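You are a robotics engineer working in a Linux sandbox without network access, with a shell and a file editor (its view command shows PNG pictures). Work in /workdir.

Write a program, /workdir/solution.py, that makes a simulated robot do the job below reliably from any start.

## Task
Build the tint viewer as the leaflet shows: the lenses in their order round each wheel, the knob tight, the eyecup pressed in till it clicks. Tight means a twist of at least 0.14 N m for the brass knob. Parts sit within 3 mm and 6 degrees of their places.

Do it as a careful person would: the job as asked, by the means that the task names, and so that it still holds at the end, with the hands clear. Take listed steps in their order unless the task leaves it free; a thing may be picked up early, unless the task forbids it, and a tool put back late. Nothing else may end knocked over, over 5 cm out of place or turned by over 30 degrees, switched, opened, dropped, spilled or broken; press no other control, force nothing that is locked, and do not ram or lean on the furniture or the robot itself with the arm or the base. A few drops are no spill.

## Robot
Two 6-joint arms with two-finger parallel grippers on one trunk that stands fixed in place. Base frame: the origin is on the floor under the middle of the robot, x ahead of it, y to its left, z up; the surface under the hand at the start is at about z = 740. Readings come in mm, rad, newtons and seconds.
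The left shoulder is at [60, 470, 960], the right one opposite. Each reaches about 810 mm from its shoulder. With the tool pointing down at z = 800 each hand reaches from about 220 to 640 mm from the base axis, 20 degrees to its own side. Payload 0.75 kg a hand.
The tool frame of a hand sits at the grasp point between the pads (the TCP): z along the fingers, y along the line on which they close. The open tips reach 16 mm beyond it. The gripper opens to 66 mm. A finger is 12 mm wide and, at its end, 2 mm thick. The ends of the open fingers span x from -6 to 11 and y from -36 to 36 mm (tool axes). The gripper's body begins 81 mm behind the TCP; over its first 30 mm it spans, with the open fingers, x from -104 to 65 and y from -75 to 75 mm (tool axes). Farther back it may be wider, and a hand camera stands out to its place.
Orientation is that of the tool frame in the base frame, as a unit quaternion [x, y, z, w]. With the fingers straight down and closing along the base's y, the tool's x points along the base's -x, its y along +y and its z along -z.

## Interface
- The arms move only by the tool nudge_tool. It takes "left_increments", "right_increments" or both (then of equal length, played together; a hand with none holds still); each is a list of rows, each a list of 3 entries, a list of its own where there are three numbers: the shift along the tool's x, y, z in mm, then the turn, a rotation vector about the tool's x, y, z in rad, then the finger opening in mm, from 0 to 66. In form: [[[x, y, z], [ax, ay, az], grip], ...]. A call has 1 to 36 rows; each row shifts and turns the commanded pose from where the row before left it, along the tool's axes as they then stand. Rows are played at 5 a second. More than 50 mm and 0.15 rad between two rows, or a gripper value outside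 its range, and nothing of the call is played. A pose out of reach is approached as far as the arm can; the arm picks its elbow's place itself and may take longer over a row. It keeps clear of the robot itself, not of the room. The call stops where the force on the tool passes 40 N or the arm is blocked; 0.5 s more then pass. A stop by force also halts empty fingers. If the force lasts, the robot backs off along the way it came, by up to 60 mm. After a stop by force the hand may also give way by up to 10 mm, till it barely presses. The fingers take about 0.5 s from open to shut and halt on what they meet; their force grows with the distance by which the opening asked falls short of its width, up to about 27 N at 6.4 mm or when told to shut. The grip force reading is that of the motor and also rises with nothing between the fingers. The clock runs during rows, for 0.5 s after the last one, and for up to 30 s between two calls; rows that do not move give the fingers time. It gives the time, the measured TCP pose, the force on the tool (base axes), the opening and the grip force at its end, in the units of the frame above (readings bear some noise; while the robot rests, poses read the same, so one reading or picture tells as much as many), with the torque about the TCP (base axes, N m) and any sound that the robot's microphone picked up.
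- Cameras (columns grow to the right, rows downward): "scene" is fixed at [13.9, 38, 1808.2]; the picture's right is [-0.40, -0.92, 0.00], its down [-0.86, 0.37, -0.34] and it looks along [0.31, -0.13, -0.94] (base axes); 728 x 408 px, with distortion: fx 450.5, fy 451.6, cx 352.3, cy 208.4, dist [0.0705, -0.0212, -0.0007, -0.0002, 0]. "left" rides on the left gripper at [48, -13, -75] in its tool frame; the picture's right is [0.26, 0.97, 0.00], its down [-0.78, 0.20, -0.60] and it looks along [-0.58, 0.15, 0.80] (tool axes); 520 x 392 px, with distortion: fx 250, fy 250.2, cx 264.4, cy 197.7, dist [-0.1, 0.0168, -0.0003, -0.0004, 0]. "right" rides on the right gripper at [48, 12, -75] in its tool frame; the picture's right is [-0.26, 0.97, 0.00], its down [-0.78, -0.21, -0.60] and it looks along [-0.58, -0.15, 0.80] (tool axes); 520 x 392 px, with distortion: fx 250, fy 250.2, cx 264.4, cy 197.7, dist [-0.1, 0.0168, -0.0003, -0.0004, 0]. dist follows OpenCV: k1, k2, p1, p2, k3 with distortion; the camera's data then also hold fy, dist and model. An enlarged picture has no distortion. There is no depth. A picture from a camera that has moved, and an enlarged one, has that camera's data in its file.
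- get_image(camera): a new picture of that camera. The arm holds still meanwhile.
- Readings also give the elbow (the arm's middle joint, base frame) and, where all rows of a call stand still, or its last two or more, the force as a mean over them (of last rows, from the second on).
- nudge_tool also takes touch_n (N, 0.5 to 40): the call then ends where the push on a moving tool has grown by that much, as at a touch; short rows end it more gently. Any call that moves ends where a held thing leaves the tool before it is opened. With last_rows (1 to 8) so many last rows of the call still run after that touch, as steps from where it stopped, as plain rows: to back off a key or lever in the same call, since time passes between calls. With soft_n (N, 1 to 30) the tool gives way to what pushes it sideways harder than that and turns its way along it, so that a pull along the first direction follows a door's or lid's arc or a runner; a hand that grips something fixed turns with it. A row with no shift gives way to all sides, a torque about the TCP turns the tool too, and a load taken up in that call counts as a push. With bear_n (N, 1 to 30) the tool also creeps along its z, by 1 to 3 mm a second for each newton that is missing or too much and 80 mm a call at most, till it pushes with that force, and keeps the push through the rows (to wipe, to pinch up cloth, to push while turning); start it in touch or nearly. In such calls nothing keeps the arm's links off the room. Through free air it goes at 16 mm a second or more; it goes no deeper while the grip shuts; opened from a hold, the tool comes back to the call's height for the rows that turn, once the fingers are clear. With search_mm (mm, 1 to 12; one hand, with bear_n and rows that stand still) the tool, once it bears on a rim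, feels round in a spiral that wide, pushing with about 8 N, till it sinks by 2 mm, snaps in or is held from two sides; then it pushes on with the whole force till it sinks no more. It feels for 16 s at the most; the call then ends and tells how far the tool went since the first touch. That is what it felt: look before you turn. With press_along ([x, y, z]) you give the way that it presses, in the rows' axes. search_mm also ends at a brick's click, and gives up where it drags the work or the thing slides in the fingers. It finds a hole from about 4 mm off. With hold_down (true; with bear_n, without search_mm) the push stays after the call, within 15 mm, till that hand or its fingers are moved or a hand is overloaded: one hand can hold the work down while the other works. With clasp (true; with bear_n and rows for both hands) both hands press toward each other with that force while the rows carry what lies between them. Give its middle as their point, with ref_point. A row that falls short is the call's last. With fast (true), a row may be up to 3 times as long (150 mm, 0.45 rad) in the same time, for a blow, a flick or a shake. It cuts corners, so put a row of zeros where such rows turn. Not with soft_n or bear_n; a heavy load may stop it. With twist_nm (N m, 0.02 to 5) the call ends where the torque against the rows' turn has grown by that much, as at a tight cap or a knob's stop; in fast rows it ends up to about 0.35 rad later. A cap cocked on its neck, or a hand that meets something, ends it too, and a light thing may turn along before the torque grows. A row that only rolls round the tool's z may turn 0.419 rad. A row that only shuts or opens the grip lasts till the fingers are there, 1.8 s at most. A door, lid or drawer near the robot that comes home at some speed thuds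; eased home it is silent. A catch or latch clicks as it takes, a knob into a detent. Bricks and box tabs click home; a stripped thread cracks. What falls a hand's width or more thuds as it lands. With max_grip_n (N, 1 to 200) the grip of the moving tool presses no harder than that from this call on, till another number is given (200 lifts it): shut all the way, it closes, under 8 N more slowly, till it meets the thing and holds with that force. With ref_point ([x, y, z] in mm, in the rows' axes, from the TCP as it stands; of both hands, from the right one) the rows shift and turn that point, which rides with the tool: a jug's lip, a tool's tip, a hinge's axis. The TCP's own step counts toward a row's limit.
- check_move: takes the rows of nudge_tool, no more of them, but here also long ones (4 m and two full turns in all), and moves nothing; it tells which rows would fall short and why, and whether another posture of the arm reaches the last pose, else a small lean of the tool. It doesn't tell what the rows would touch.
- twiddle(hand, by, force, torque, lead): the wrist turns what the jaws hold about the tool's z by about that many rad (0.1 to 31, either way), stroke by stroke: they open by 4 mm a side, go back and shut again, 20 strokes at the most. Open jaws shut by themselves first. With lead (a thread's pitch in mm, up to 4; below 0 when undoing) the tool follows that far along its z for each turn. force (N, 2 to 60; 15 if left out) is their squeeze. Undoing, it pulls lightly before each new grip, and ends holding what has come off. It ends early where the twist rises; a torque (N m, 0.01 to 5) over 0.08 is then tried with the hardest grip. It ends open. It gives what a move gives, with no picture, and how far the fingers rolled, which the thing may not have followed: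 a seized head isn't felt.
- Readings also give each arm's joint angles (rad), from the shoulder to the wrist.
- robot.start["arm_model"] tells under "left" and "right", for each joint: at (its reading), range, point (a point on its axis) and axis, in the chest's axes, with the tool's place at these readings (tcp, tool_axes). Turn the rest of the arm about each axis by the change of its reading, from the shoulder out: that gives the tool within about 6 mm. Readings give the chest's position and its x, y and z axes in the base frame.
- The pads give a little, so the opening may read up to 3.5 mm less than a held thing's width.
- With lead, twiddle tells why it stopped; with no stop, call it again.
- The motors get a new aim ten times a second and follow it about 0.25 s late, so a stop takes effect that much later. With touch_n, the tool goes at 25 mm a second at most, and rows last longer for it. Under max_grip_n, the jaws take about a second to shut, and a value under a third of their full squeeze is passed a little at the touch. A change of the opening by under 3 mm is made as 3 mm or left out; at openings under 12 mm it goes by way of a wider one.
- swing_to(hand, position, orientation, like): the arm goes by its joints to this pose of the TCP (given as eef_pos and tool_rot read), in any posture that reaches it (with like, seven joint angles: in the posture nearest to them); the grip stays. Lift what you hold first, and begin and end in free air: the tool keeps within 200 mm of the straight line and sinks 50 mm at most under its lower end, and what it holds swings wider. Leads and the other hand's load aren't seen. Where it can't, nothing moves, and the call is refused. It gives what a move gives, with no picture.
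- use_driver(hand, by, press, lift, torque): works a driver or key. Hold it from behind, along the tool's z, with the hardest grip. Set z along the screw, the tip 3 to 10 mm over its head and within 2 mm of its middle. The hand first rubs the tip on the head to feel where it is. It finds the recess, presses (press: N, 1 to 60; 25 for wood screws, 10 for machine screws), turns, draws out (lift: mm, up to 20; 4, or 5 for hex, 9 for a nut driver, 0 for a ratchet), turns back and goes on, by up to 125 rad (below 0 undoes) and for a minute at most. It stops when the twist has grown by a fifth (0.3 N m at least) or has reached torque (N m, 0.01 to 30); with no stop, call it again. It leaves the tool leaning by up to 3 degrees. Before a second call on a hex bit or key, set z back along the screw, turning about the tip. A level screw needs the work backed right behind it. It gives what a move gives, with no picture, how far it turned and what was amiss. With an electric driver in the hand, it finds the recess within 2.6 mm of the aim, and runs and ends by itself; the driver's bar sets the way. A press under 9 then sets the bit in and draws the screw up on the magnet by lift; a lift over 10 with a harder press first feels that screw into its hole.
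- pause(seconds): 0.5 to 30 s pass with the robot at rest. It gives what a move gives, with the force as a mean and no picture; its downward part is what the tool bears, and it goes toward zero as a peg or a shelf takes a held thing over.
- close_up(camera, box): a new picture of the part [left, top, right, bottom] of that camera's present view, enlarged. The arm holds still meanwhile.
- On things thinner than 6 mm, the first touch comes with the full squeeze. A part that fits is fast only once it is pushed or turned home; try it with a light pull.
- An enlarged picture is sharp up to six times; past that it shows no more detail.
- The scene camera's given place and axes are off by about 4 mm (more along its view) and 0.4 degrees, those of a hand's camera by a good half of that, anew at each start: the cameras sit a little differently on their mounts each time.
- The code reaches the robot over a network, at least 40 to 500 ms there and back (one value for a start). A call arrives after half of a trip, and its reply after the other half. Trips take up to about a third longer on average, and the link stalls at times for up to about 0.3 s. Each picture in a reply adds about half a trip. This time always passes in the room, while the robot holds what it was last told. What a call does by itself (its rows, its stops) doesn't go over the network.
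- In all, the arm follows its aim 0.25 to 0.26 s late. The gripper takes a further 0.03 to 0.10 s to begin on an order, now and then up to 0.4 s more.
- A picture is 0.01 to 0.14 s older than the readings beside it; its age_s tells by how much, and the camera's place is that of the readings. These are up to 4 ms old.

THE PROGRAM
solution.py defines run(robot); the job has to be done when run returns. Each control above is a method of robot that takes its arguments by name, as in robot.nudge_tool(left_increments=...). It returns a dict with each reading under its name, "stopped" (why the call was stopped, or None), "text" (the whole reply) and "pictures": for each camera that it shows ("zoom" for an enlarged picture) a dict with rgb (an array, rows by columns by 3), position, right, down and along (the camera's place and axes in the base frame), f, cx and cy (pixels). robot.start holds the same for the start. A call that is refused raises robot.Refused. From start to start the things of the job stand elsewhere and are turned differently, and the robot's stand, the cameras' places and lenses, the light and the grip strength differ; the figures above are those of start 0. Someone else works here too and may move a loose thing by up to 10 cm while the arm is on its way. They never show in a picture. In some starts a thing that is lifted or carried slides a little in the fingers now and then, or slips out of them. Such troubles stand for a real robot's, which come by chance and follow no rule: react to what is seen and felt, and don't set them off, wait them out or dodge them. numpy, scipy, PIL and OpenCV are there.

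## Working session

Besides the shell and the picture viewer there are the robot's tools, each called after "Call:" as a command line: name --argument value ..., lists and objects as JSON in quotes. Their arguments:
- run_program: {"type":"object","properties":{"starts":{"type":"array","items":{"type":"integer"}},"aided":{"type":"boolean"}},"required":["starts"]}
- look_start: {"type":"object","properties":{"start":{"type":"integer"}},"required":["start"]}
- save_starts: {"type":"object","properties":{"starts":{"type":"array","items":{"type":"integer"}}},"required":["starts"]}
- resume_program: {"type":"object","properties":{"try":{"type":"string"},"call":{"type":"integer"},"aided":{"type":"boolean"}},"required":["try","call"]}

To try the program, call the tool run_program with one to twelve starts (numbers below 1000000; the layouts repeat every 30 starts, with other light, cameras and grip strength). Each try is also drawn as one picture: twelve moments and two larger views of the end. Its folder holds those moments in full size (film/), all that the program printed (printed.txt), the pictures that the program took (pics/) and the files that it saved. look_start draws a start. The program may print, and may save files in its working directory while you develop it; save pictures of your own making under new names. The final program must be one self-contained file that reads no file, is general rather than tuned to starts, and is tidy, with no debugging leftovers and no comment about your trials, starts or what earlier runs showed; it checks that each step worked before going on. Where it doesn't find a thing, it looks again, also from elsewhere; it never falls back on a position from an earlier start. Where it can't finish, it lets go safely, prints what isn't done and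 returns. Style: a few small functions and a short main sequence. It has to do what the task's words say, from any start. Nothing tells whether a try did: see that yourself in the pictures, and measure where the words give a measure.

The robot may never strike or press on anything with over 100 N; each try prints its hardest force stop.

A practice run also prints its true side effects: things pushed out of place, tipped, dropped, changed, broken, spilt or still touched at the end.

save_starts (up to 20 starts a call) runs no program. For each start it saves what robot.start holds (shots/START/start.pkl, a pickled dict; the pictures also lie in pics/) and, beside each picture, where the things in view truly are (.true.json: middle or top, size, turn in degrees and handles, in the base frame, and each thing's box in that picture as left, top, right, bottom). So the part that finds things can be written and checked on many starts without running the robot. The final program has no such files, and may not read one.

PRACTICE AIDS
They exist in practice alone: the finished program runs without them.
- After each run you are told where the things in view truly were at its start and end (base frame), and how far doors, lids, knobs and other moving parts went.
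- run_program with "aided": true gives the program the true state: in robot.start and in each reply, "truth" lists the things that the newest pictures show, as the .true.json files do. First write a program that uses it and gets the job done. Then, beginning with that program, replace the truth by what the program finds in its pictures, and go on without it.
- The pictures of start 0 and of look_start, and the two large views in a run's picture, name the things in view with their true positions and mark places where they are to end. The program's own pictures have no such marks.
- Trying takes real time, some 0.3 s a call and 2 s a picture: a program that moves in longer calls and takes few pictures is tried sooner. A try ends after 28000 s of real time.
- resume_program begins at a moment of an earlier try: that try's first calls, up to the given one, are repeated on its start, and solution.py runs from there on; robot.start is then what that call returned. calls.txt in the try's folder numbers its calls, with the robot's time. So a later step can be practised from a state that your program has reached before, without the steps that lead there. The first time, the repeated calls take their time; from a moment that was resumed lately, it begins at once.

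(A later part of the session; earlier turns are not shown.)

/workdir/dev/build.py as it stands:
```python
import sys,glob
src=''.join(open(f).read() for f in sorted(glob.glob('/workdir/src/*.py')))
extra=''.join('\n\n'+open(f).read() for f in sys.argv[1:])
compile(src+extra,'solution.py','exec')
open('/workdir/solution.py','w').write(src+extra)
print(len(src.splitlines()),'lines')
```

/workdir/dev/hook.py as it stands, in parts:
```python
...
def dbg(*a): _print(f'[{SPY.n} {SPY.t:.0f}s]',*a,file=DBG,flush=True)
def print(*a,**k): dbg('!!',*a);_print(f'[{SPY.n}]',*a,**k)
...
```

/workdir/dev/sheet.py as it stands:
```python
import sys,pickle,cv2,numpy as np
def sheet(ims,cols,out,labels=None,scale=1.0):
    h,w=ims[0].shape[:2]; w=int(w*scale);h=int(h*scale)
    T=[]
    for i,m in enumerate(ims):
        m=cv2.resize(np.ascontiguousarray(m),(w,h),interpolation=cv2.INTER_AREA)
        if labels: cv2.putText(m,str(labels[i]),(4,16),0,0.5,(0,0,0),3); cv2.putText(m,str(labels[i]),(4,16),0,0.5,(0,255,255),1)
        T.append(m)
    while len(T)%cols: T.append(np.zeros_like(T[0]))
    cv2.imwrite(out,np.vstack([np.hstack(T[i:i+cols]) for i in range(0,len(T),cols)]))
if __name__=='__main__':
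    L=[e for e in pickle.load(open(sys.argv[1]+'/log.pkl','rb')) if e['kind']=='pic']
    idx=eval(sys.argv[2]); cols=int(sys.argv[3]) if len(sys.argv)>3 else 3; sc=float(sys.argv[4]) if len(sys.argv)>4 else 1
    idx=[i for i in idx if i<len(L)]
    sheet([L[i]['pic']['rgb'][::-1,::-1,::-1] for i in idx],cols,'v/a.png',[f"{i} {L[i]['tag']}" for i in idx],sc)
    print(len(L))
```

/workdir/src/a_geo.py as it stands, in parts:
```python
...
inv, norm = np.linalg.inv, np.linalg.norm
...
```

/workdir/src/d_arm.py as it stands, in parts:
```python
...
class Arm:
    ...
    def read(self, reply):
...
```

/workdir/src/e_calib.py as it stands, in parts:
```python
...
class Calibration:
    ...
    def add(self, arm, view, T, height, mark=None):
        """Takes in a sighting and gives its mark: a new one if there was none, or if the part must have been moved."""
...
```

```bash
cd /workdir && cat dev/load.py dev/show.py dev/embed.py; ls runs | tail -12; ls shots; cat shots/0/*.true.json 2>/dev/null | head -c 1500; ls shots/0 shots/0/pics
```

```text
import pickle,numpy as np,sys,cv2,glob
sys.path.insert(0,'/workdir/dev')
exec(''.join(open(f).read() for f in sorted(glob.glob('/workdir/src/*.py'))))
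np.set_printoptions(suppress=True,precision=2,linewidth=200)
def rundir(run): return sorted(glob.glob(f'/workdir/runs/*{run}') or glob.glob(f'/workdir/runs/*{run}*'))[-1]
def log(run): return pickle.load(open(rundir(run)+'/log.pkl','rb'))
def views(run): return [e for e in log(run) if e['kind']=='view']
def view(e): return View(e['pic'],e['pose'],e['blockers'])
class Fake:
    def __init__(s,start): s.start=start
def state(run,n=None):
    d=rundir(run);f=sorted(glob.glob(d+'/ck_*.pkl'),key=lambda f:int(f.split('ck_')[1][:-4]))[0] if n is None else f'{d}/ck_{n}.pkl'
    class U(pickle.Unpickler):
        def persistent_load(s,i): return None if i=='SPY' else globals()[i[1:]]
    return U(open(f,'rb')).load()
# python3 dev/show.py run "[view idx]" cols scale : views with their best fits drawn
import sys,pickle,cv2,numpy as np,glob
sys.path.insert(0,'/workdir/dev')
from sheet import sheet
run=sys.argv[1] if '/' in sys.argv[1] else sorted(glob.glob(f'runs/*{sys.argv[1]}') or glob.glob(f'runs/*{sys.argv[1]}*'))[-1]
L=[e for e in pickle.load(open(run+'/log.pkl','rb')) if e['kind']=='view']
if len(sys.argv)<3:
    for i,e in enumerate(L):
        b={}
        for f in e['fits']: b[f['name']]=max(b.get(f['name'],0),round(float(f['q']),2))
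        print(i,'call',e['n'],b)
    sys.exit()
a=sys.argv[2]
idx=[i for i,e in enumerate(L) if e['n'] in eval(a[1:])] if a[0]=='c' else [i for i in eval(a) if i<len(L)]
cols=int(sys.argv[3]) if len(sys.argv)>3 else 3;sc=float(sys.argv[4]) if len(sys.argv)>4 else 1;ims=[];lab=[]
for i in idx:
    e=L[i];P=e['pic'];im=np.ascontiguousarray(P['rgb'][:,:,::-1]);T=e['pose'];b={}
    if len(sys.argv)<6:
        for B in e['blockers']:
            v=(B-T[:3,3])@T[:3,:3];u=v[:,:2]/np.maximum(v[:,2:],1)*P['f']+[P['cx'],P['cy']];cv2.polylines(im,[cv2.convexHull(u.clip(-9999,9999).astype(np.int32))],True,(255,200,0))
        for f in e['fits']:
            k=(f['name'],tuple((f['T'][:2,3]/25).round()) if f['q']>.5 else 0)
            if k not in b or f['q']>=b[k]['q']:b[k]=f
        for k,f in b.items():
            if f['q']<=.5 and any(g['name']==f['name'] and g['q']>.5 for g in b.values()):continue
            for u in f['px']:cv2.circle(im,(int(u[0]*16),int(u[1]*16)),14,(0,0,255) if f['q']>.5 else (255,0,255),-1,16,4)
    q={}
    for f in e['fits']:q[f['name'][:3]]=max(q.get(f['name'][:3],0),f['q'])
    ims.append(im[::-1,::-1]);lab.append(f"{i} c{e['n']} "+' '.join(f'{k}{v:.2f}' for k,v in q.items()))
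sheet(ims,cols,'v/a.png',lab,sc);print(len(L))
# python3 dev/embed.py runs/X n  -> /tmp/ck.py defines STATE()
import sys,base64,zlib
b=base64.b64encode(zlib.compress(open(f'{sys.argv[1]}/ck_{sys.argv[2]}.pkl','rb').read())).decode()
open('/tmp/ck.py','w').write(f'def STATE(): return restore("{b}",{sys.argv[2]})\n')
020_start3
021_start3
022_start3
023_start3
024_start3
025_start3
026_start1
026_start13
026_start18
027_start1
027_start13
027_start18
0
1
10
11
12
13
14
15
16
17
18
19
2
3
4
5
6
7
8
9
shots/0:
pics
start.pkl

shots/0/pics:
000_left.json
000_left.png
000_left.true.json
000_right.json
000_right.png
000_right.true.json
000_scene.json
000_scene.png
000_scene.true.json
```

```bash
cd /workdir && cat > dev/lint.py <<'EOF'
import ast,sys,builtins,glob,symtable,re
src=''.join(open(f).read() for f in sorted(glob.glob('/workdir/src/*.py')))
top=symtable.symtable(src,'s','exec');G={s.get_name() for s in top.get_symbols() if s.is_assigned() or s.is_imported() or s.is_namespace()}
used=set()
def walk(t):
    for s in t.get_symbols():
        if s.is_global() and s.is_referenced():
            used.add(s.get_name())
            if s.get_name() not in G and not hasattr(builtins,s.get_name()): print('undefined',s.get_name(),'in',t.get_name())
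        if t.get_type()=='function' and s.is_local() and not s.is_referenced() and s.get_name() not in('_','.0','self') and not any(s.get_name() in [x.get_name() for x in c.get_symbols()] for c in t.get_children()): print('unused local',s.get_name(),'in',t.get_name())
    for c in t.get_children(): walk(c)
walk(top)
print('unused globals',G-used-{'run'})
tree=ast.parse(src)
meth={f.name for c in ast.walk(tree) if isinstance(c,ast.ClassDef) for f in c.body if isinstance(f,ast.FunctionDef)}
attrs={n.attr for n in ast.walk(tree) if isinstance(n,ast.Attribute) and isinstance(n.ctx,ast.Load)}
stored={n.attr for n in ast.walk(tree) if isinstance(n,ast.Attribute) and isinstance(n.ctx,ast.Store)}
print('unused methods',meth-attrs-{'__init__'});print('stored, never read',stored-attrs)
own={n.attr for n in ast.walk(tree) if isinstance(n,ast.Attribute) and isinstance(n.value,ast.Name) and n.value.id in('self','arm','bench','part','view','seat','shape','calibration','stop','giver','taker','free','p')}
print('unknown attrs',own-meth-stored)
print('long lines',[(i+1,len(l)) for i,l in enumerate(src.splitlines()) if len(l)>120])
EOF
python3 dev/lint.py
```

```text
unused local gap in finger_edges
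unused local gap in finger_bodies
unused local but in things
unused local shapes in whole
unused local shape in loose
unused local arm in lowest
unused local part in low_way
unused local heights in low_way
unused local x in survey
unused local y in survey
unused local arm in genexpr
unused local name in find
unused local leans in grips
unused local heights in grips
unused local rise in efforts
unused local cost in efforts
unused local across in meeting
unused globals {'hole'}
unused methods set()
stored, never read set()
unknown attrs set()
long lines [(116, 124), (367, 123), (447, 122), (454, 126), (508, 125), (521, 123), (524, 121), (592, 123), (834, 130), (949, 122), (952, 121), (1009, 121), (1034, 124), (1102, 127)]
```

```bash
cd /workdir && python3 dev/build.py dev/hook.py && cp -r src /tmp/src_028
```

```text
1518 lines
```

Call:
run_program --starts '[0,2,3,13,17,18]'

```text
start 0: the program ran to its end; ended at 1165 s after 740 calls; force stops 0; side effects: none; picture: runs/028_start0/film.png
truly, at the start (base frame, mm): tint viewer base middle [463.0, -158.0, 787.0], turned -91.0 degrees; white spacer middle [289.0, 34.0, 755.0], turned -90.0 degrees; white spacer middle [359.0, 34.0, 755.0], turned -90.0 degrees; white spacer middle [289.0, -294.0, 755.0], turned -90.0 degrees; lens wheel middle [483.0, 180.0, 754.0], turned -90.0 degrees; red tint lens middle [357.0, -424.0, 752.0], turned -90.0 degrees; orange tint lens middle [271.0, 295.0, 747.0], turned -6.0 degrees; yellow tint lens middle [287.0, -356.0, 752.0], turned -90.0 degrees; green tint lens middle [357.0, 96.0, 752.0], turned -90.0 degrees; brown tint lens middle [287.0, 164.0, 752.0], turned -90.0 degrees; grey tint lens middle [413.0, -291.0, 752.0], turned -158.0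 degrees; lens wheel middle [483.0, -440.0, 754.0], turned -90.0 degrees; blue tint lens middle [357.0, 232.0, 752.0], turned -90.0 degrees; teal tint lens middle [269.0, -550.0, 749.0], turned 10.0 degrees; cream tint lens middle [357.0, 164.0, 752.0], turned -90.0 degrees; pink tint lens middle [356.0, -497.0, 752.0], turned -91.0 degrees
truly, at the end (base frame, mm): tint viewer base middle [323.0, -102.0, 787.0], turned -100.0 degrees; white spacer middle [303.0, -99.0, 760.0], turned -101.0 degrees; white spacer middle [303.0, -98.0, 786.0], turned -126.0 degrees; lens wheel middle [303.0, -98.0, 773.0], turned -99.0 degrees; orange tint lens middle [269.0, -140.0, 771.0], turned 169.0 degrees; yellow tint lens middle [322.0, -148.0, 771.0], turned -126.0 degrees; green tint lens middle [356.0, -107.0, 771.0], turned -7.0 degrees; brown tint lens middle [337.0, -56.0, 771.0], turned -100.0 degrees; grey tint lens middle [284.0, -48.0, 771.0], turned -62.0 degrees; lens wheel middle [303.0, -98.0, 799.0], turned -38.0 degrees; blue tint lens middle [249.0, -91.0, 797.0], turned -21.0 degrees; teal tint lens middle [269.0, -141.0, 797.0], turned 153.0 degrees; cream tint lens middle [323.0, -148.0, 797.0], turned -25.0 degrees; pink tint lens middle [356.0, -107.0, 797.0], turned -26.0 degrees; purple tint lens middle [336.0, -56.0, 797.0], turned -24.0 degrees; black tint lens middle [283.0, -49.0, 797.0], turned -99.0 degrees
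[736] The tint viewer is built.
[740] real 1454 s, cpu 73 s

start 2: the program ran to its end; ended at 1102 s after 701 calls; force stops 0; side effects: none; picture: runs/028_start2/film.png
truly, at the start (base frame, mm): tint viewer base middle [506.0, 1.0, 787.0], turned -84.0 degrees; white spacer middle [341.0, 177.0, 755.0], turned -89.0 degrees; white spacer middle [411.0, 178.0, 755.0], turned -89.0 degrees; white spacer middle [339.0, -144.0, 755.0], turned -90.0 degrees; lens wheel middle [533.0, 326.0, 754.0], turned -89.0 degrees; red tint lens middle [467.0, -171.0, 752.0], turned -10.0 degrees; orange tint lens middle [314.0, 380.0, 752.0], turned 148.0 degrees; yellow tint lens middle [397.0, -405.0, 747.0], turned 70.0 degrees; green tint lens middle [408.0, 240.0, 752.0], turned -89.0 degrees; brown tint lens middle [337.0, 307.0, 752.0], turned -89.0 degrees; grey tint lens middle [407.0, -342.0, 752.0], turned -90.0 degrees; lens wheel middle [533.0, -290.0, 754.0], turned -90.0 degrees; blue tint lens middle [393.0, 384.0, 752.0], turned -123.0 degrees; teal tint lens middle [316.0, -399.0, 749.0], turned 63.0 degrees; cream tint lens middle [407.0, 308.0, 752.0], turned -89.0 degrees; pink tint lens middle [407.0, -206.0, 752.0], turned -90.0 degrees
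truly, at the end (base frame, mm): tint viewer base middle [390.0, 6.0, 787.0], turned -87.0 degrees; white spacer middle [370.0, 6.0, 786.0], turned -100.0 degrees; white spacer middle [371.0, 6.0, 812.0], turned -118.0 degrees; white spacer middle [370.0, 6.0, 760.0], turned -72.0 degrees; lens wheel middle [370.0, 6.0, 799.0], turned -149.0 degrees; red tint lens middle [317.0, 1.0, 771.0], turned -20.0 degrees; orange tint lens middle [348.0, -43.0, 771.0], turned -22.0 degrees; green tint lens middle [425.0, 10.0, 771.0], turned -85.0 degrees; brown tint lens middle [394.0, 55.0, 771.0], turned -159.0 degrees; lens wheel middle [370.0, 6.0, 773.0], turned -25.0 degrees; blue tint lens middle [317.0, 5.0, 797.0], turned -46.0 degrees; teal tint lens middle [344.0, -42.0, 797.0], turned -133.0 degrees; cream tint lens middle [398.0, -41.0, 797.0], turned -59.0 degrees; pink tint lens middle [424.0, 7.0, 797.0], turned -103.0 degrees; purple tint lens middle [396.0, 53.0, 797.0], turned -118.0 degrees; black tint lens middle [342.0, 52.0, 797.0], turned 24.0 degrees
[673] pressing the eyecup in: neither hand can get at it
[677] pressing the eyecup in: neither hand can get at it
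[681] pressing the eyecup in: neither hand can get at it
[685] pressing the eyecup in: neither hand can get at it
[689] pressing the eyecup in: neither hand can get at it
[693] pressing the eyecup in: neither hand can get at it
[697] pressing the eyecup in: neither hand can get at it
[697] The tint viewer is not finished, from this step on: pressing the eyecup in: neither hand can get at it
[701] real 1368 s, cpu 63 s

start 3: the program ran to its end; ended at 432 s after 283 calls; force stops 0; side effects: none; picture: runs/028_start3/film.png
truly, at the start (base frame, mm): tint viewer base middle [520.0, -65.0, 787.0], turned -84.0 degrees; white spacer middle [339.0, 84.0, 755.0], turned -90.0 degrees; white spacer middle [409.0, 84.0, 755.0], turned -90.0 degrees; white spacer middle [339.0, -244.0, 755.0], turned -90.0 degrees; lens wheel middle [533.0, 230.0, 754.0], turned -90.0 degrees; red tint lens middle [407.0, -374.0, 752.0], turned -90.0 degrees; orange tint lens middle [337.0, 282.0, 752.0], turned -90.0 degrees; yellow tint lens middle [337.0, -306.0, 752.0], turned -90.0 degrees; green tint lens middle [407.0, 146.0, 752.0], turned -90.0 degrees; brown tint lens middle [337.0, 214.0, 752.0], turned -90.0 degrees; grey tint lens middle [399.0, -452.0, 752.0], turned 118.0 degrees; lens wheel middle [533.0, -390.0, 754.0], turned -90.0 degrees; blue tint lens middle [407.0, 282.0, 752.0], turned -90.0 degrees; teal tint lens middle [337.0, -442.0, 752.0], turned -90.0 degrees; cream tint lens middle [407.0, 214.0, 752.0], turned -90.0 degrees; pink tint lens middle [407.0, -306.0, 752.0], turned -90.0 degrees
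truly, at the end (base frame, mm): tint viewer base middle [379.0, -58.0, 787.0], turned -95.0 degrees; white spacer middle [360.0, -57.0, 760.0], turned -94.0 degrees; white spacer middle [408.0, 85.0, 755.0], turned -90.0 degrees; white spacer middle [339.0, -244.0, 755.0], turned -90.0 degrees; lens wheel middle [359.0, -56.0, 773.0], turned -95.0 degrees; red tint lens middle [407.0, -374.0, 752.0], turned -90.0 degrees; orange tint lens middle [337.0, 283.0, 752.0], turned -90.0 degrees; yellow tint lens middle [337.0, -306.0, 752.0], turned -90.0 degrees; green tint lens middle [532.0, 132.0, 752.0], turned -53.0 degrees; brown tint lens middle [337.0, 215.0, 752.0], turned -90.0 degrees; grey tint lens middle [399.0, -452.0, 752.0], turned 118.0 degrees; lens wheel middle [533.0, -390.0, 754.0], turned -90.0 degrees; blue tint lens middle [407.0, 283.0, 752.0], turned -90.0 degrees; teal tint lens middle [337.0, -442.0, 752.0], turned -90.0 degrees; cream tint lens middle [407.0, 215.0, 752.0], turned -90.0 degrees; pink tint lens middle [407.0, -306.0, 752.0], turned -90.0 degrees
[215] green lens: it does not show in the fingers
[241] green lens: it sits awry in the fingers
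[246] green lens: the left arm cannot reach [302. -78. 983.]
[251] green lens: the left arm cannot reach [302. -78. 983.]
[256] green lens: the left arm cannot reach [302. -78. 983.]
[261] green lens: the left arm cannot reach [302. -78. 983.]
[266] green lens: the left arm cannot reach [302. -78. 983.]
[266] The tint viewer is not finished, from this step on: green lens: the left arm cannot reach [302. -78. 983.]
[283] real 399 s, cpu 52 s

start 13: the program ran to its end; ended at 1425 s after 766 calls; force stops 0; side effects: none; picture: runs/028_start13/film.png
truly, at the start (base frame, mm): tint viewer base middle [500.0, 23.0, 787.0], turned -84.0 degrees; white spacer middle [339.0, 184.0, 755.0], turned -90.0 degrees; white spacer middle [409.0, 184.0, 755.0], turned -90.0 degrees; white spacer middle [339.0, -144.0, 755.0], turned -90.0 degrees; lens wheel middle [533.0, 330.0, 754.0], turned -90.0 degrees; red tint lens middle [407.0, -274.0, 752.0], turned -90.0 degrees; orange tint lens middle [337.0, 382.0, 752.0], turned -90.0 degrees; yellow tint lens middle [316.0, -206.0, 752.0], turned 4.0 degrees; green tint lens middle [413.0, 256.0, 752.0], turned 173.0 degrees; brown tint lens middle [337.0, 314.0, 752.0], turned -90.0 degrees; lens wheel middle [533.0, -290.0, 754.0], turned -90.0 degrees; blue tint lens middle [407.0, 382.0, 752.0], turned -90.0 degrees; teal tint lens middle [337.0, -342.0, 752.0], turned -90.0 degrees; cream tint lens middle [407.0, 314.0, 752.0], turned -90.0 degrees; pink tint lens middle [378.0, -202.0, 752.0], turned 92.0 degrees; purple tint lens middle [350.0, -400.0, 749.0], turned -89.0 degrees
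truly, at the end (base frame, mm): tint viewer base middle [385.0, 13.0, 787.0], turned -86.0 degrees; white spacer middle [365.0, 12.0, 786.0], turned -99.0 degrees; white spacer middle [365.0, 12.0, 812.0], turned -115.0 degrees; lens wheel middle [365.0, 12.0, 799.0], turned -146.0 degrees; orange tint lens middle [339.0, -36.0, 771.0], turned -131.0 degrees; green tint lens middle [419.0, 13.0, 771.0], turned 175.0 degrees; brown tint lens middle [391.0, 59.0, 771.0], turned -163.0 degrees; lens wheel middle [365.0, 12.0, 773.0], turned -89.0 degrees; blue tint lens middle [312.0, 8.0, 797.0], turned 168.0 degrees; teal tint lens middle [342.0, -36.0, 797.0], turned -11.0 degrees; cream tint lens middle [395.0, -33.0, 797.0], turned -55.0 degrees; pink tint lens middle [419.0, 16.0, 797.0], turned 127.0 degrees; purple tint lens middle [389.0, 61.0, 797.0], turned 79.0 degrees; black tint lens middle [335.0, 57.0, 797.0], turned -164.0 degrees; blue bridge plate middle [412.0, 15.0, 819.0], turned -86.0 degrees; brass knob middle [365.0, 12.0, 831.0], turned 84.0 degrees
[134] base: the fingers did not get round it
[689] tightening the knob: it is tight before it is down
[737] pressing the eyecup in: neither hand can get at it
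[741] pressing the eyecup in: neither hand can get at it
[745] pressing the eyecup in: neither hand can get at it
[749] pressing the eyecup in: neither hand can get at it
[753] pressing the eyecup in: neither hand can get at it
[757] pressing the eyecup in: neither hand can get at it
[761] pressing the eyecup in: neither hand can get at it
[761] The tint viewer is not finished, from this step on: pressing the eyecup in: neither hand can get at it
[766] real 1822 s, cpu 66 s

start 17: the program ran to its end; ended at 894 s after 511 calls; force stops 0; side effects: none; picture: runs/028_start17/film.png
truly, at the start (base frame, mm): tint viewer base middle [495.0, -15.0, 787.0], turned 82.0 degrees; white spacer middle [389.0, 134.0, 755.0], turned -90.0 degrees; white spacer middle [459.0, 134.0, 755.0], turned -90.0 degrees; white spacer middle [388.0, -203.0, 755.0], turned -89.0 degrees; lens wheel middle [583.0, 280.0, 754.0], turned -90.0 degrees; red tint lens middle [457.0, -332.0, 752.0], turned -89.0 degrees; orange tint lens middle [386.0, 392.0, 749.0], turned -145.0 degrees; yellow tint lens middle [386.0, -265.0, 752.0], turned -89.0 degrees; green tint lens middle [457.0, 196.0, 752.0], turned -90.0 degrees; brown tint lens middle [379.0, 279.0, 752.0], turned -162.0 degrees; grey tint lens middle [458.0, -400.0, 752.0], turned -89.0 degrees; lens wheel middle [583.0, -347.0, 754.0], turned -89.0 degrees; blue tint lens middle [457.0, 332.0, 752.0], turned -90.0 degrees; teal tint lens middle [388.0, -401.0, 752.0], turned -89.0 degrees; cream tint lens middle [457.0, 264.0, 752.0], turned -90.0 degrees; pink tint lens middle [456.0, -264.0, 752.0], turned -89.0 degrees
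truly, at the end (base frame, mm): tint viewer base middle [434.0, -52.0, 787.0], turned 75.0 degrees; white spacer middle [388.0, 135.0, 755.0], turned -90.0 degrees; white spacer middle [453.0, -58.0, 786.0], turned -149.0 degrees; white spacer middle [454.0, -58.0, 760.0], turned -74.0 degrees; lens wheel middle [454.0, -57.0, 799.0], turned -156.0 degrees; red tint lens middle [505.0, -74.0, 771.0], turned -91.0 degrees; orange tint lens middle [494.0, -21.0, 771.0], turned 80.0 degrees; green tint lens middle [402.0, -42.0, 771.0], turned -67.0 degrees; brown tint lens middle [414.0, -94.0, 771.0], turned -31.0 degrees; grey tint lens middle [466.0, -110.0, 771.0], turned 12.0 degrees; lens wheel middle [454.0, -58.0, 773.0], turned -48.0 degrees; blue tint lens middle [457.0, 333.0, 752.0], turned -90.0 degrees; teal tint lens middle [388.0, -403.0, 752.0], turned -89.0 degrees; cream tint lens middle [456.0, 265.0, 752.0], turned -90.0 degrees; pink tint lens middle [456.0, -265.0, 752.0], turned -89.0 degrees; purple tint lens middle [387.0, -335.0, 752.0], turned -89.0 degrees
[235] brown lens: it sits awry in the fingers
[306] orange lens: it sits awry in the fingers
[402] wheel: it does not show in its place
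[507] The tint viewer is not finished, from this step on: a part is nowhere to be seen
[511] real 897 s, cpu 83 s

start 18: the program ran to its end; ended at 1418 s after 809 calls; force stops 0; side effects: none; picture: runs/028_start18/film.png
truly, at the start (base frame, mm): tint viewer base middle [501.0, -114.0, 787.0], turned -83.0 degrees; white spacer middle [389.0, 34.0, 755.0], turned -90.0 degrees; white spacer middle [459.0, 34.0, 755.0], turned -90.0 degrees; white spacer middle [389.0, -294.0, 755.0], turned -90.0 degrees; lens wheel middle [583.0, 180.0, 754.0], turned -90.0 degrees; red tint lens middle [457.0, -424.0, 752.0], turned -90.0 degrees; orange tint lens middle [387.0, 232.0, 752.0], turned -90.0 degrees; yellow tint lens middle [387.0, -356.0, 752.0], turned -90.0 degrees; green tint lens middle [457.0, 96.0, 752.0], turned -90.0 degrees; brown tint lens middle [387.0, 164.0, 752.0], turned -90.0 degrees; grey tint lens middle [457.0, -492.0, 752.0], turned -90.0 degrees; lens wheel middle [583.0, -440.0, 754.0], turned -90.0 degrees; blue tint lens middle [457.0, 232.0, 752.0], turned -90.0 degrees; teal tint lens middle [455.0, -552.0, 747.0], turned 175.0 degrees; cream tint lens middle [457.0, 164.0, 752.0], turned -90.0 degrees; pink tint lens middle [447.0, -300.0, 752.0], turned 75.0 degrees
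truly, at the end (base frame, mm): tint viewer base middle [440.0, -118.0, 787.0], turned -87.0 degrees; white spacer middle [420.0, -119.0, 786.0], turned -160.0 degrees; white spacer middle [420.0, -119.0, 760.0], turned -150.0 degrees; white spacer middle [420.0, -120.0, 812.0], turned -72.0 degrees; lens wheel middle [420.0, -119.0, 773.0], turned -86.0 degrees; red tint lens middle [367.0, -123.0, 771.0], turned -83.0 degrees; orange tint lens middle [397.0, -168.0, 771.0], turned -62.0 degrees; yellow tint lens middle [450.0, -164.0, 771.0], turned -114.0 degrees; green tint lens middle [474.0, -116.0, 771.0], turned -156.0 degrees; brown tint lens middle [444.0, -71.0, 771.0], turned -58.0 degrees; grey tint lens middle [391.0, -74.0, 771.0], turned -132.0 degrees; lens wheel middle [420.0, -119.0, 799.0], turned -25.0 degrees; blue tint lens middle [367.0, -123.0, 797.0], turned -113.0 degrees; teal tint lens middle [397.0, -168.0, 797.0], turned -35.0 degrees; cream tint lens middle [451.0, -163.0, 797.0], turned -11.0 degrees; pink tint lens middle [474.0, -115.0, 797.0], turned 79.0 degrees
[253] green lens: it is not where it was
[721] bridge: it does not go down
[733] bridge: it does not go down
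[745] bridge: it does not go down
[757] bridge: it does not go down
[769] bridge: it does not go down
[781] bridge: it does not go down
[793] bridge: it does not go down
[793] The tint viewer is not finished, from this step on: bridge: it does not go down
[809] real 1518 s, cpu 89 s
```

```bash
cd /workdir; sed -n '/step 6 /,$p' runs/028_start3/dbg.txt | cut -c1-200 | head -90
```

```text
[193 280s] == checkpoint step 6 green lens
[193 280s] route left lean 0.5 facing -105 -20 from [408. 148. 745.] to [414. -60. 764.] 
[195 286s]   sight LENS [-0.5  0.9 -0.4] [-0.  -0.   0.1] 0.92
[201 293s]   settle 1 [ 0.   0.  -0.7] [-0.   0.1  0. ]
[202 293s]   sight LENS [-0.2 -0.3 -0. ] [-0.  -0.   0.1] 0.83
[203 295s]   grip 0 gap 38.3 [ 0.5 -0.1  0.2] [-0.   0.   0.2]
[206 302s]   hold [-0.3 -0.2 -0.4] [ 0.1  0.  -0. ] 0.52 gap 38.3
[213 315s]   grip 49 gap 49.4 [0.2 0.1 0.1] [ 0.1 -0.1 -0. ]
[215 318s] !! green lens: it does not show in the fingers
[224 331s] inspect LENS [414. -60. 764.] 0.55 
[229 350s] inspect LENS [530.   2. 759.] 0.9 + [533.   1. 748.] tilt 0.0
[229 350s] route left lean 0.5 facing -45 -20 from [533.   1. 741.] to [414. -60. 764.] 
[231 357s]   sight LENS [-0.  -0.3  0. ] [-0. -0. -0.] 0.89
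[235 362s]   settle 0 [-0.7 -0.4  0.3] [0.3 0.2 0.2]
[236 362s]   sight LENS [-0.  -0.1 -0.5] [-0. -0. -0.] 0.81
[237 364s]   grip 0 gap 38.3 [ 1.8 -2.2  1.9] [-0.7 -0.6  0. ]
[240 369s]   hold [-7.3  6.4  6.7] [14.2 38.8 -1.4] 0.51 gap 38.3
[241 369s]   work [-1.1  0.1  1.7] [0.  0.  0.1] post -0.0 wheel 0.2 [0.89, 0.71]
[241 369s] !! green lens: it sits awry in the fingers
[246 376s] route NONE [[  0.62  -0.23   0.75]
 [406.75 -54.67 806.65]]
[246 376s] !! green lens: the left arm cannot reach [302. -78. 983.]
[251 383s] route NONE [[  0.62  -0.22   0.75]
 [406.39 -53.82 821.84]]
[251 383s] !! green lens: the left arm cannot reach [302. -78. 983.]
[256 390s] route NONE [[  0.62  -0.22   0.75]
 [405.91 -54.4  835.49]]
[256 390s] !! green lens: the left arm cannot reach [302. -78. 983.]
[261 397s] route NONE [[  0.63  -0.22   0.75]
 [406.04 -54.69 850.22]]
[261 397s] !! green lens: the left arm cannot reach [302. -78. 983.]
[266 404s] route NONE [[  0.63  -0.22   0.75]
 [405.81 -54.56 863.88]]
[266 404s] !! green lens: the left arm cannot reach [302. -78. 983.]
[266 404s] !! The tint viewer is not finished, from this step on: green lens: the left arm cannot reach [302. -78. 983.]
[274 418s]   grip 49 gap 49.4 [-0.1 -0.6 -0.8] [-0.2 -0.  -0.1]
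[277 422s]   grip 59.4 gap 59.4 [0.1 0.1 0.5] [ 0. -0. -0.]
[282 431s]   grip 66 gap 65.9 [0. 0. 0.] [0. 0. 0.]
[283 432s] !! real 399 s, cpu 52 s
```

View /workdir/runs/028_start0/film.png

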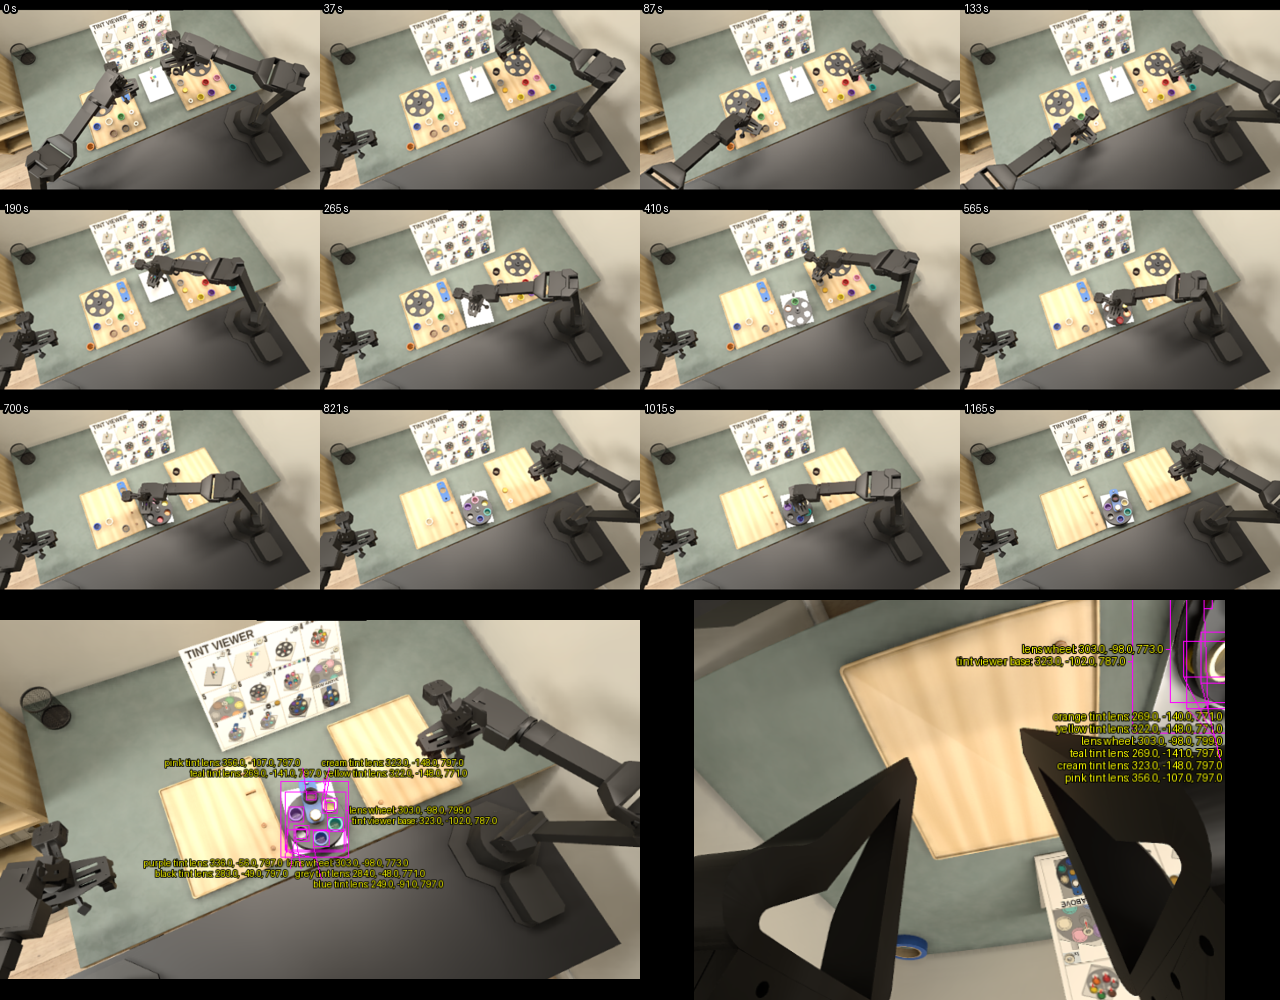

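```bash
cd /workdir && python3 dev/show.py 028_start3 "c[202,206,224,236,240,241]" 3 1 && cp v/a.png v/b.png && python3 dev/show.py 028_start17 "c[233,234,235,304,305,306]" 3 1; grep -h hold runs/028_*/dbg.txt | awk '{print $(NF-2)}' | sort | uniq -c | tr '\n' ' '
```

```text
75
145
      2 0.51       2 0.52       1 0.66       1 0.73       1 0.78       1 0.79       2 0.8       1 0.81       6 0.83       3 0.84       2 0.85       4 0.86       7 0.87       1 0.88       5 0.89       8 0.9       4 0.91      14 0.92       7 0.93       5 0.94      10 0.95      11 0.96       2 0.97       5 0.98 
```

View /workdir/v/b.png

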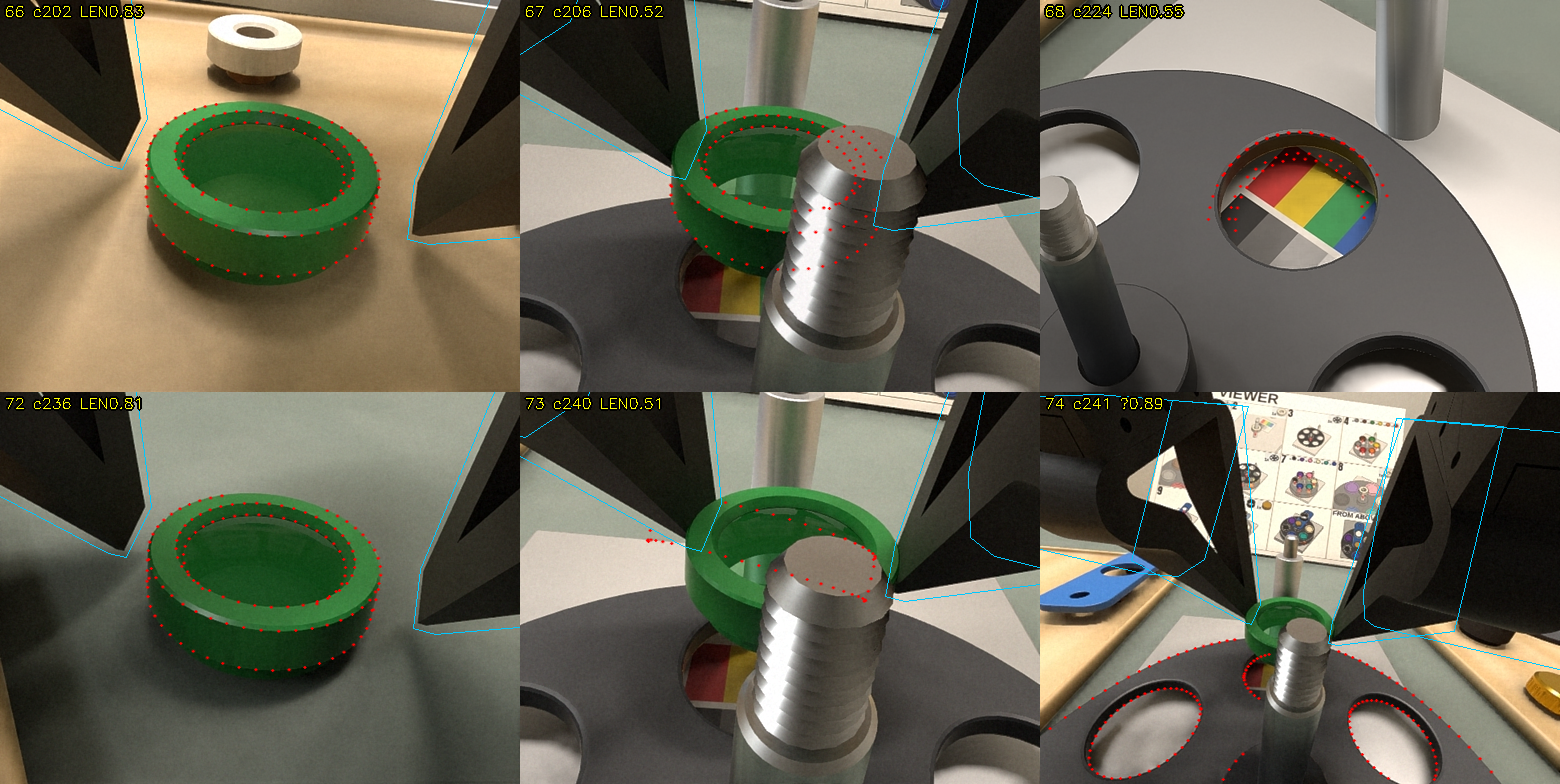

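```bash
cd /workdir && grep -H "TEXT\|STOP " runs/028_*/dbg.txt | cut -c1-170 | grep -v "torque" | head -30; python3 - <<'EOF'
import re,glob,numpy as np
for f in sorted(glob.glob('/workdir/runs/028_*/dbg.txt')):
    for l in open(f):
        if 'checkpoint' in l: st=l.split('checkpoint')[1].strip()
        if ' hold ' in l:
            v=np.array(re.findall(r'-?\d+\.\d*',l.split('hold')[1]),float)
            if np.linalg.norm(v[:3])>2 or np.linalg.norm(v[3:6])>3: print(f[18:26],st,l.strip())
EOF
```

```text
runs/028_start0/dbg.txt:[732 1152s]   TEXT heard: snap ['heard']
start0/d step 6 green lens [220 357s]   hold [-1.3 -0.   0.5] [ 0.1  0.  13.5] 0.83 gap 38.3
start0/d step 10 orange lens [306 499s]   hold [-1.4  0.2  0.1] [-0.   0.  -3.5] 0.9 gap 38.3
start13/ step 27 eyecup [729 1371s]   hold [ 0.4  0.6 -0.4] [-0.1 -0.  -3.2] 0.94 gap 39.9
start17/ step 10 orange lens [305 494s]   hold [-1.9 -0.3 -0.4] [-0.1  0.   5.7] 0.83 gap 38.6
start18/ step 3 spacer [161 269s]   hold [ 0.8 -0.9 -3. ] [-0.1 -0.   3.8] 0.87 gap 24.6
start18/ step 6 green lens [301 518s]   hold [ 0.1  0.1 -0. ] [-0.1 -0.  -5.4] 0.86 gap 38.4
start18/ step 7 brown lens [324 558s]   hold [ 2.2 -0.6  1.1] [-0.2 -0.2  2.5] 0.83 gap 38.2
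start18/ step 10 orange lens [406 693s]   hold [0.  0.2 0.2] [-0.1  0.   3.6] 0.9 gap 38.2
start18/ step 15 wheel [492 825s]   hold [ 0.2  0.8 -2.1] [-2.1 -0.  -2.3] 0.51 gap 29.2
start2/d step 15 wheel [370 576s]   hold [-0.3 -1.8 -2.8] [ 0.9  1.7 -1.4] 0.52 gap 28.9
start3/d step 3 spacer [153 229s]   hold [-0.3  0.2 -3.6] [ 0.1 -0.  -0.2] 0.85 gap 24.6
start3/d step 6 green lens [240 369s]   hold [-7.3  6.4  6.7] [14.2 38.8 -1.4] 0.51 gap 38.3
```

View /workdir/v/a.png

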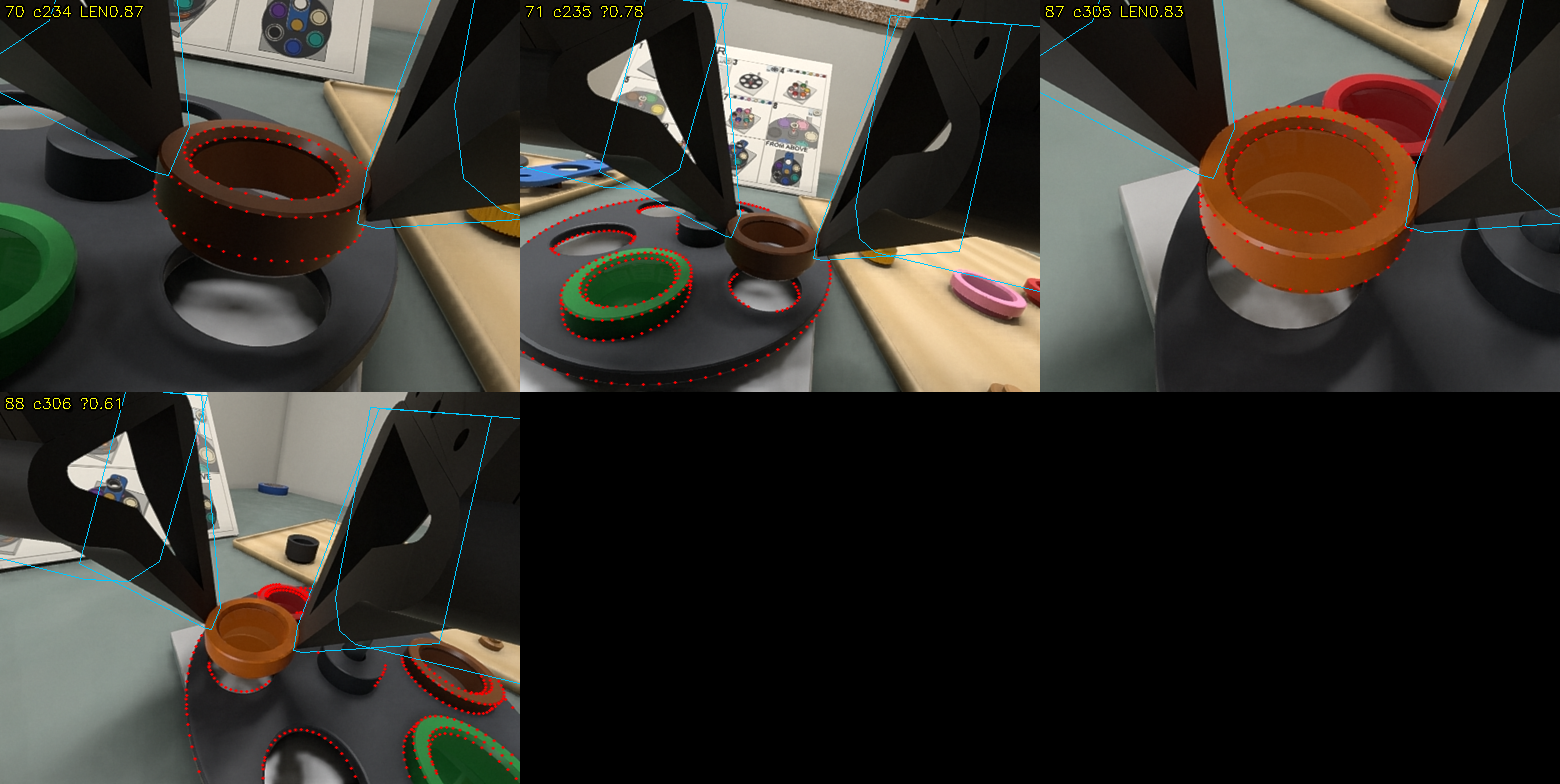

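```bash
cd /workdir && sed -n '/step 15 /,$p' runs/028_start17/dbg.txt | cut -c1-220 | head -24; echo; sed -n '/step 23 /,$p' runs/028_start18/dbg.txt | cut -c1-220 | head -42; python3 dev/show.py 028_start17 "c[387,388,389,390,391,400,401,402,411,412]" 3 1 && cp v/a.png v/b.png;  python3 dev/show.py 028_start18 "c[range(700,735)]" 3 1 >/dev/null; python3 dev/show.py 028_start18 "clist(range(690,735))" 3 1
```

```text
[374 613s] == checkpoint step 15 wheel
[374 613s] route left lean 0.5 facing 15 -61 from [589. 275. 745.] to [459. -64. 791.] 
[376 618s]   sight WHEEL [-1.6 -0.4  0.8] [-0.   0.  -0.2] 0.96
[381 625s]   settle 0 [ 0.2 -0.1 -0.1] [ 0.1 -0.1  0. ]
[382 625s]   sight WHEEL [-0.1 -0.1 -0.3] [-0.  0. -0.] 0.83
[383 627s]   grip 0 gap 28.8 [ 0.4 -1.1 -0.4] [-0.2 -0.  -0.3]
[386 635s]   hold [-1.2 -0.7 -0.2] [-0.1  0.1 -0.3] 0.83 gap 28.8
[387 635s]   work [-0.8  1.4  0.2] [0.  0.  0.2] post 0.0 wheel -2.3 [0.82]
[389 639s]   settle 1 [-0.2 -0.2  1.9] [ 0.1 -0.1 -0. ]
[398 666s]   lower 48>52.0(0.8) 48>49.9(0.3) 42>38.7(1.1) 36>32.5(1.2) 30>32.6(0.7) 24>25.1(0.7) 9>23.8(1.7) W9>21.0(3.1) W9>17.0(5.1) W9>4.6(2.0) -2>-0.7(1.9) | [ 0.7 -1.7 -0.7] [-0.5 -0.3  0. ]
[399 667s]   grip 39 gap 39.2 [-0.4  0.1 -1.5] [ 0.1  0.1 -0.1]
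[402 670s]   sight WHEEL NONE 0.37
[402 670s] !! wheel: it does not show in its place
[411 684s] inspect WHEEL [458. -63. 792.] 0.49 
[507 886s] !! The tint viewer is not finished, from this step on: a part is nowhere to be seen
[508 889s]   grip 66 gap 66.1 [-0.1  0.4 -0.1] [0. 0. 0.]
[510 891s]   grip 66 gap 65.5 [-0.1  0.2 -0.3] [-0.1  0.   0. ]
[511 894s] !! real 897 s, cpu 83 s

[678 1128s] == checkpoint step 23 spacer
[678 1128s] route right lean 0.0 facing 30 48 from [ 390. -292.  752.] to [ 422. -117.  808.] 
[680 1132s]   sight SPACER [ 0.3 -0.1 -0.3] [ 0. -0. -0.] 0.93
[686 1140s]   settle 1 [ 0.3  0.3 -0.4] [0.2 0.  0.2]
[687 1140s]   sight SPACER [ 0.1  0.2 -0.7] [ 0. -0. -0.] 0.93
[688 1142s]   grip 0 gap 24.8 [ 0.2  0.1 -0.1] [ 0.  -0.1 -0. ]
[691 1147s]   hold [-0.2 -0.5  0.5] [-0.1  0.1  0.1] 0.98 gap 24.8
[692 1147s]   work [-0.2 -0.1  0.3] [0. 0. 0.] post 0.0 wheel 1.3 [0.65, 0.31]
[694 1151s]   settle 1 [-1.6  0.5 -0.3] [-0.1  0.2  0.2]
[699 1158s]   lower 30>30.6(1.4) 30>29.7(1.7) 24>25.7(1.2) 18>19.8(0.6) 12>11.7(0.8) 6>5.2(0.7) -2>0.9(0.7) | [-0.6 -0.3  0.9] [-0.1  0.2  0.2]
[700 1160s]   grip 35 gap 34.9 [ 0.  -1.  -2.8] [-0.3  0.1  0. ]
[703 1163s]   sight SPACER [-0.6 -0.4  0.8] [ 0. -0. -0.] 0.93
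[703 1163s] == checkpoint step 24 bridge
[703 1163s] route left lean 0.6 facing 0 45 from [598.  38. 756.] to [447. 140. 745.] STOPOVER
[706 1172s]   sight BRIDGE [-1.6 -2.5 -0.9] [0.  0.  0.9] 0.91
[711 1179s]   settle 0 [ 0.4  0.9 -0.4] [-0.1  0.1  0. ]
[712 1179s]   sight BRIDGE [ 0.7  0.1 -0.1] [ 0.  -0.9 -0.1] 0.9
[713 1181s]   grip 0 gap 45.4 [-0.2 -0.4 -1.4] [ 0.3 -0.1 -0. ]
[716 1187s]   hold [-0.1  0.6  0.1] [ 0.9  0.6 -1. ] 0.96 gap 45.4
[717 1188s]   settle 0 [-0.2 -0.2  0.3] [ 0.1  0.1 -0.2]
[721 1208s] !! bridge: it does not go down
[721 1208s]   lower failed 3>3.3(0.3) -2>3.2(0.6) W-2>3.7(2.9) W-2>3.7(4.3) W-2>3.6(3.5)
[726 1214s] route left lean 0.58 facing 46 46 from [448. 136. 764.] to [447. 140. 745.] STOPOVER
[728 1217s]   hold [-0.2  0.3 -0.4] [-0.1  0.1  0.1] 0.95 gap 45.4
[729 1219s]   settle 0 [-0.5 -1.1  0.6] [-0.2 -0.1 -0. ]
[733 1238s] !! bridge: it does not go down
[733 1238s]   lower failed 3>3.6(1.2) -2>3.4(2.0) W-2>3.6(4.3) W-2>3.8(3.2) W-2>3.7(4.7)
[738 1244s] route left lean 0.58 facing 46 46 from [448. 136. 762.] to [447. 140. 745.] STOPOVER
[740 1247s]   hold [ 0.   0.9 -0.4] [0.  0.  0.2] 0.96 gap 45.4
[741 1249s]   settle 0 [-0.6  0.3  0.5] [-0.2 -0.   0.3]
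[745 1269s] !! bridge: it does not go down
[745 1269s]   lower failed 3>3.5(0.7) -2>3.4(1.3) W-2>3.5(3.4) W-2>3.7(4.3) W-2>3.7(4.4)
[750 1274s] route left lean 0.58 facing 46 46 from [449. 136. 764.] to [447. 140. 745.] STOPOVER
[752 1277s]   hold [-0.5  0.3 -0.5] [-0.   0.1  0.2] 0.96 gap 45.4
[753 1279s]   settle 0 [ 0.6 -0.8  0.3] [-0.3  0.   0.1]
[757 1299s] !! bridge: it does not go down
[757 1299s]   lower failed 3>3.3(1.0) -2>3.2(1.9) W-2>3.3(3.4) W-2>3.3(3.7) W-2>3.5(3.3)
[762 1305s] route left lean 0.58 facing 46 46 from [446. 136. 762.] to [447. 140. 745.] STOPOVER
[764 1307s]   hold [ 0.3  1.4 -0.3] [0.2 0.2 0.1] 0.94 gap 45.4
[765 1309s]   settle 0 [-0.7 -0.1  0.3] [0.2 0.3 0.2]
[769 1329s] !! bridge: it does not go down
[769 1329s]   lower failed 3>3.3(0.7) -2>2.9(1.8) W-2>3.6(4.5) W-2>3.6(3.3) W-2>3.6(5.9)
145
181Traceback (most recent call last):
  File "/workdir/dev/show.py", line 30, in <module>
    sheet(ims,cols,'v/a.png',lab,sc);print(len(L))
    ~~~~~^^^^^^^^^^^^^^^^^^^^^^^^^^^
  File "/workdir/dev/sheet.py", line 3, in sheet
    h,w=ims[0].shape[:2]; w=int(w*scale);h=int(h*scale)
        ~~~^^^
IndexError: list index out of range
```

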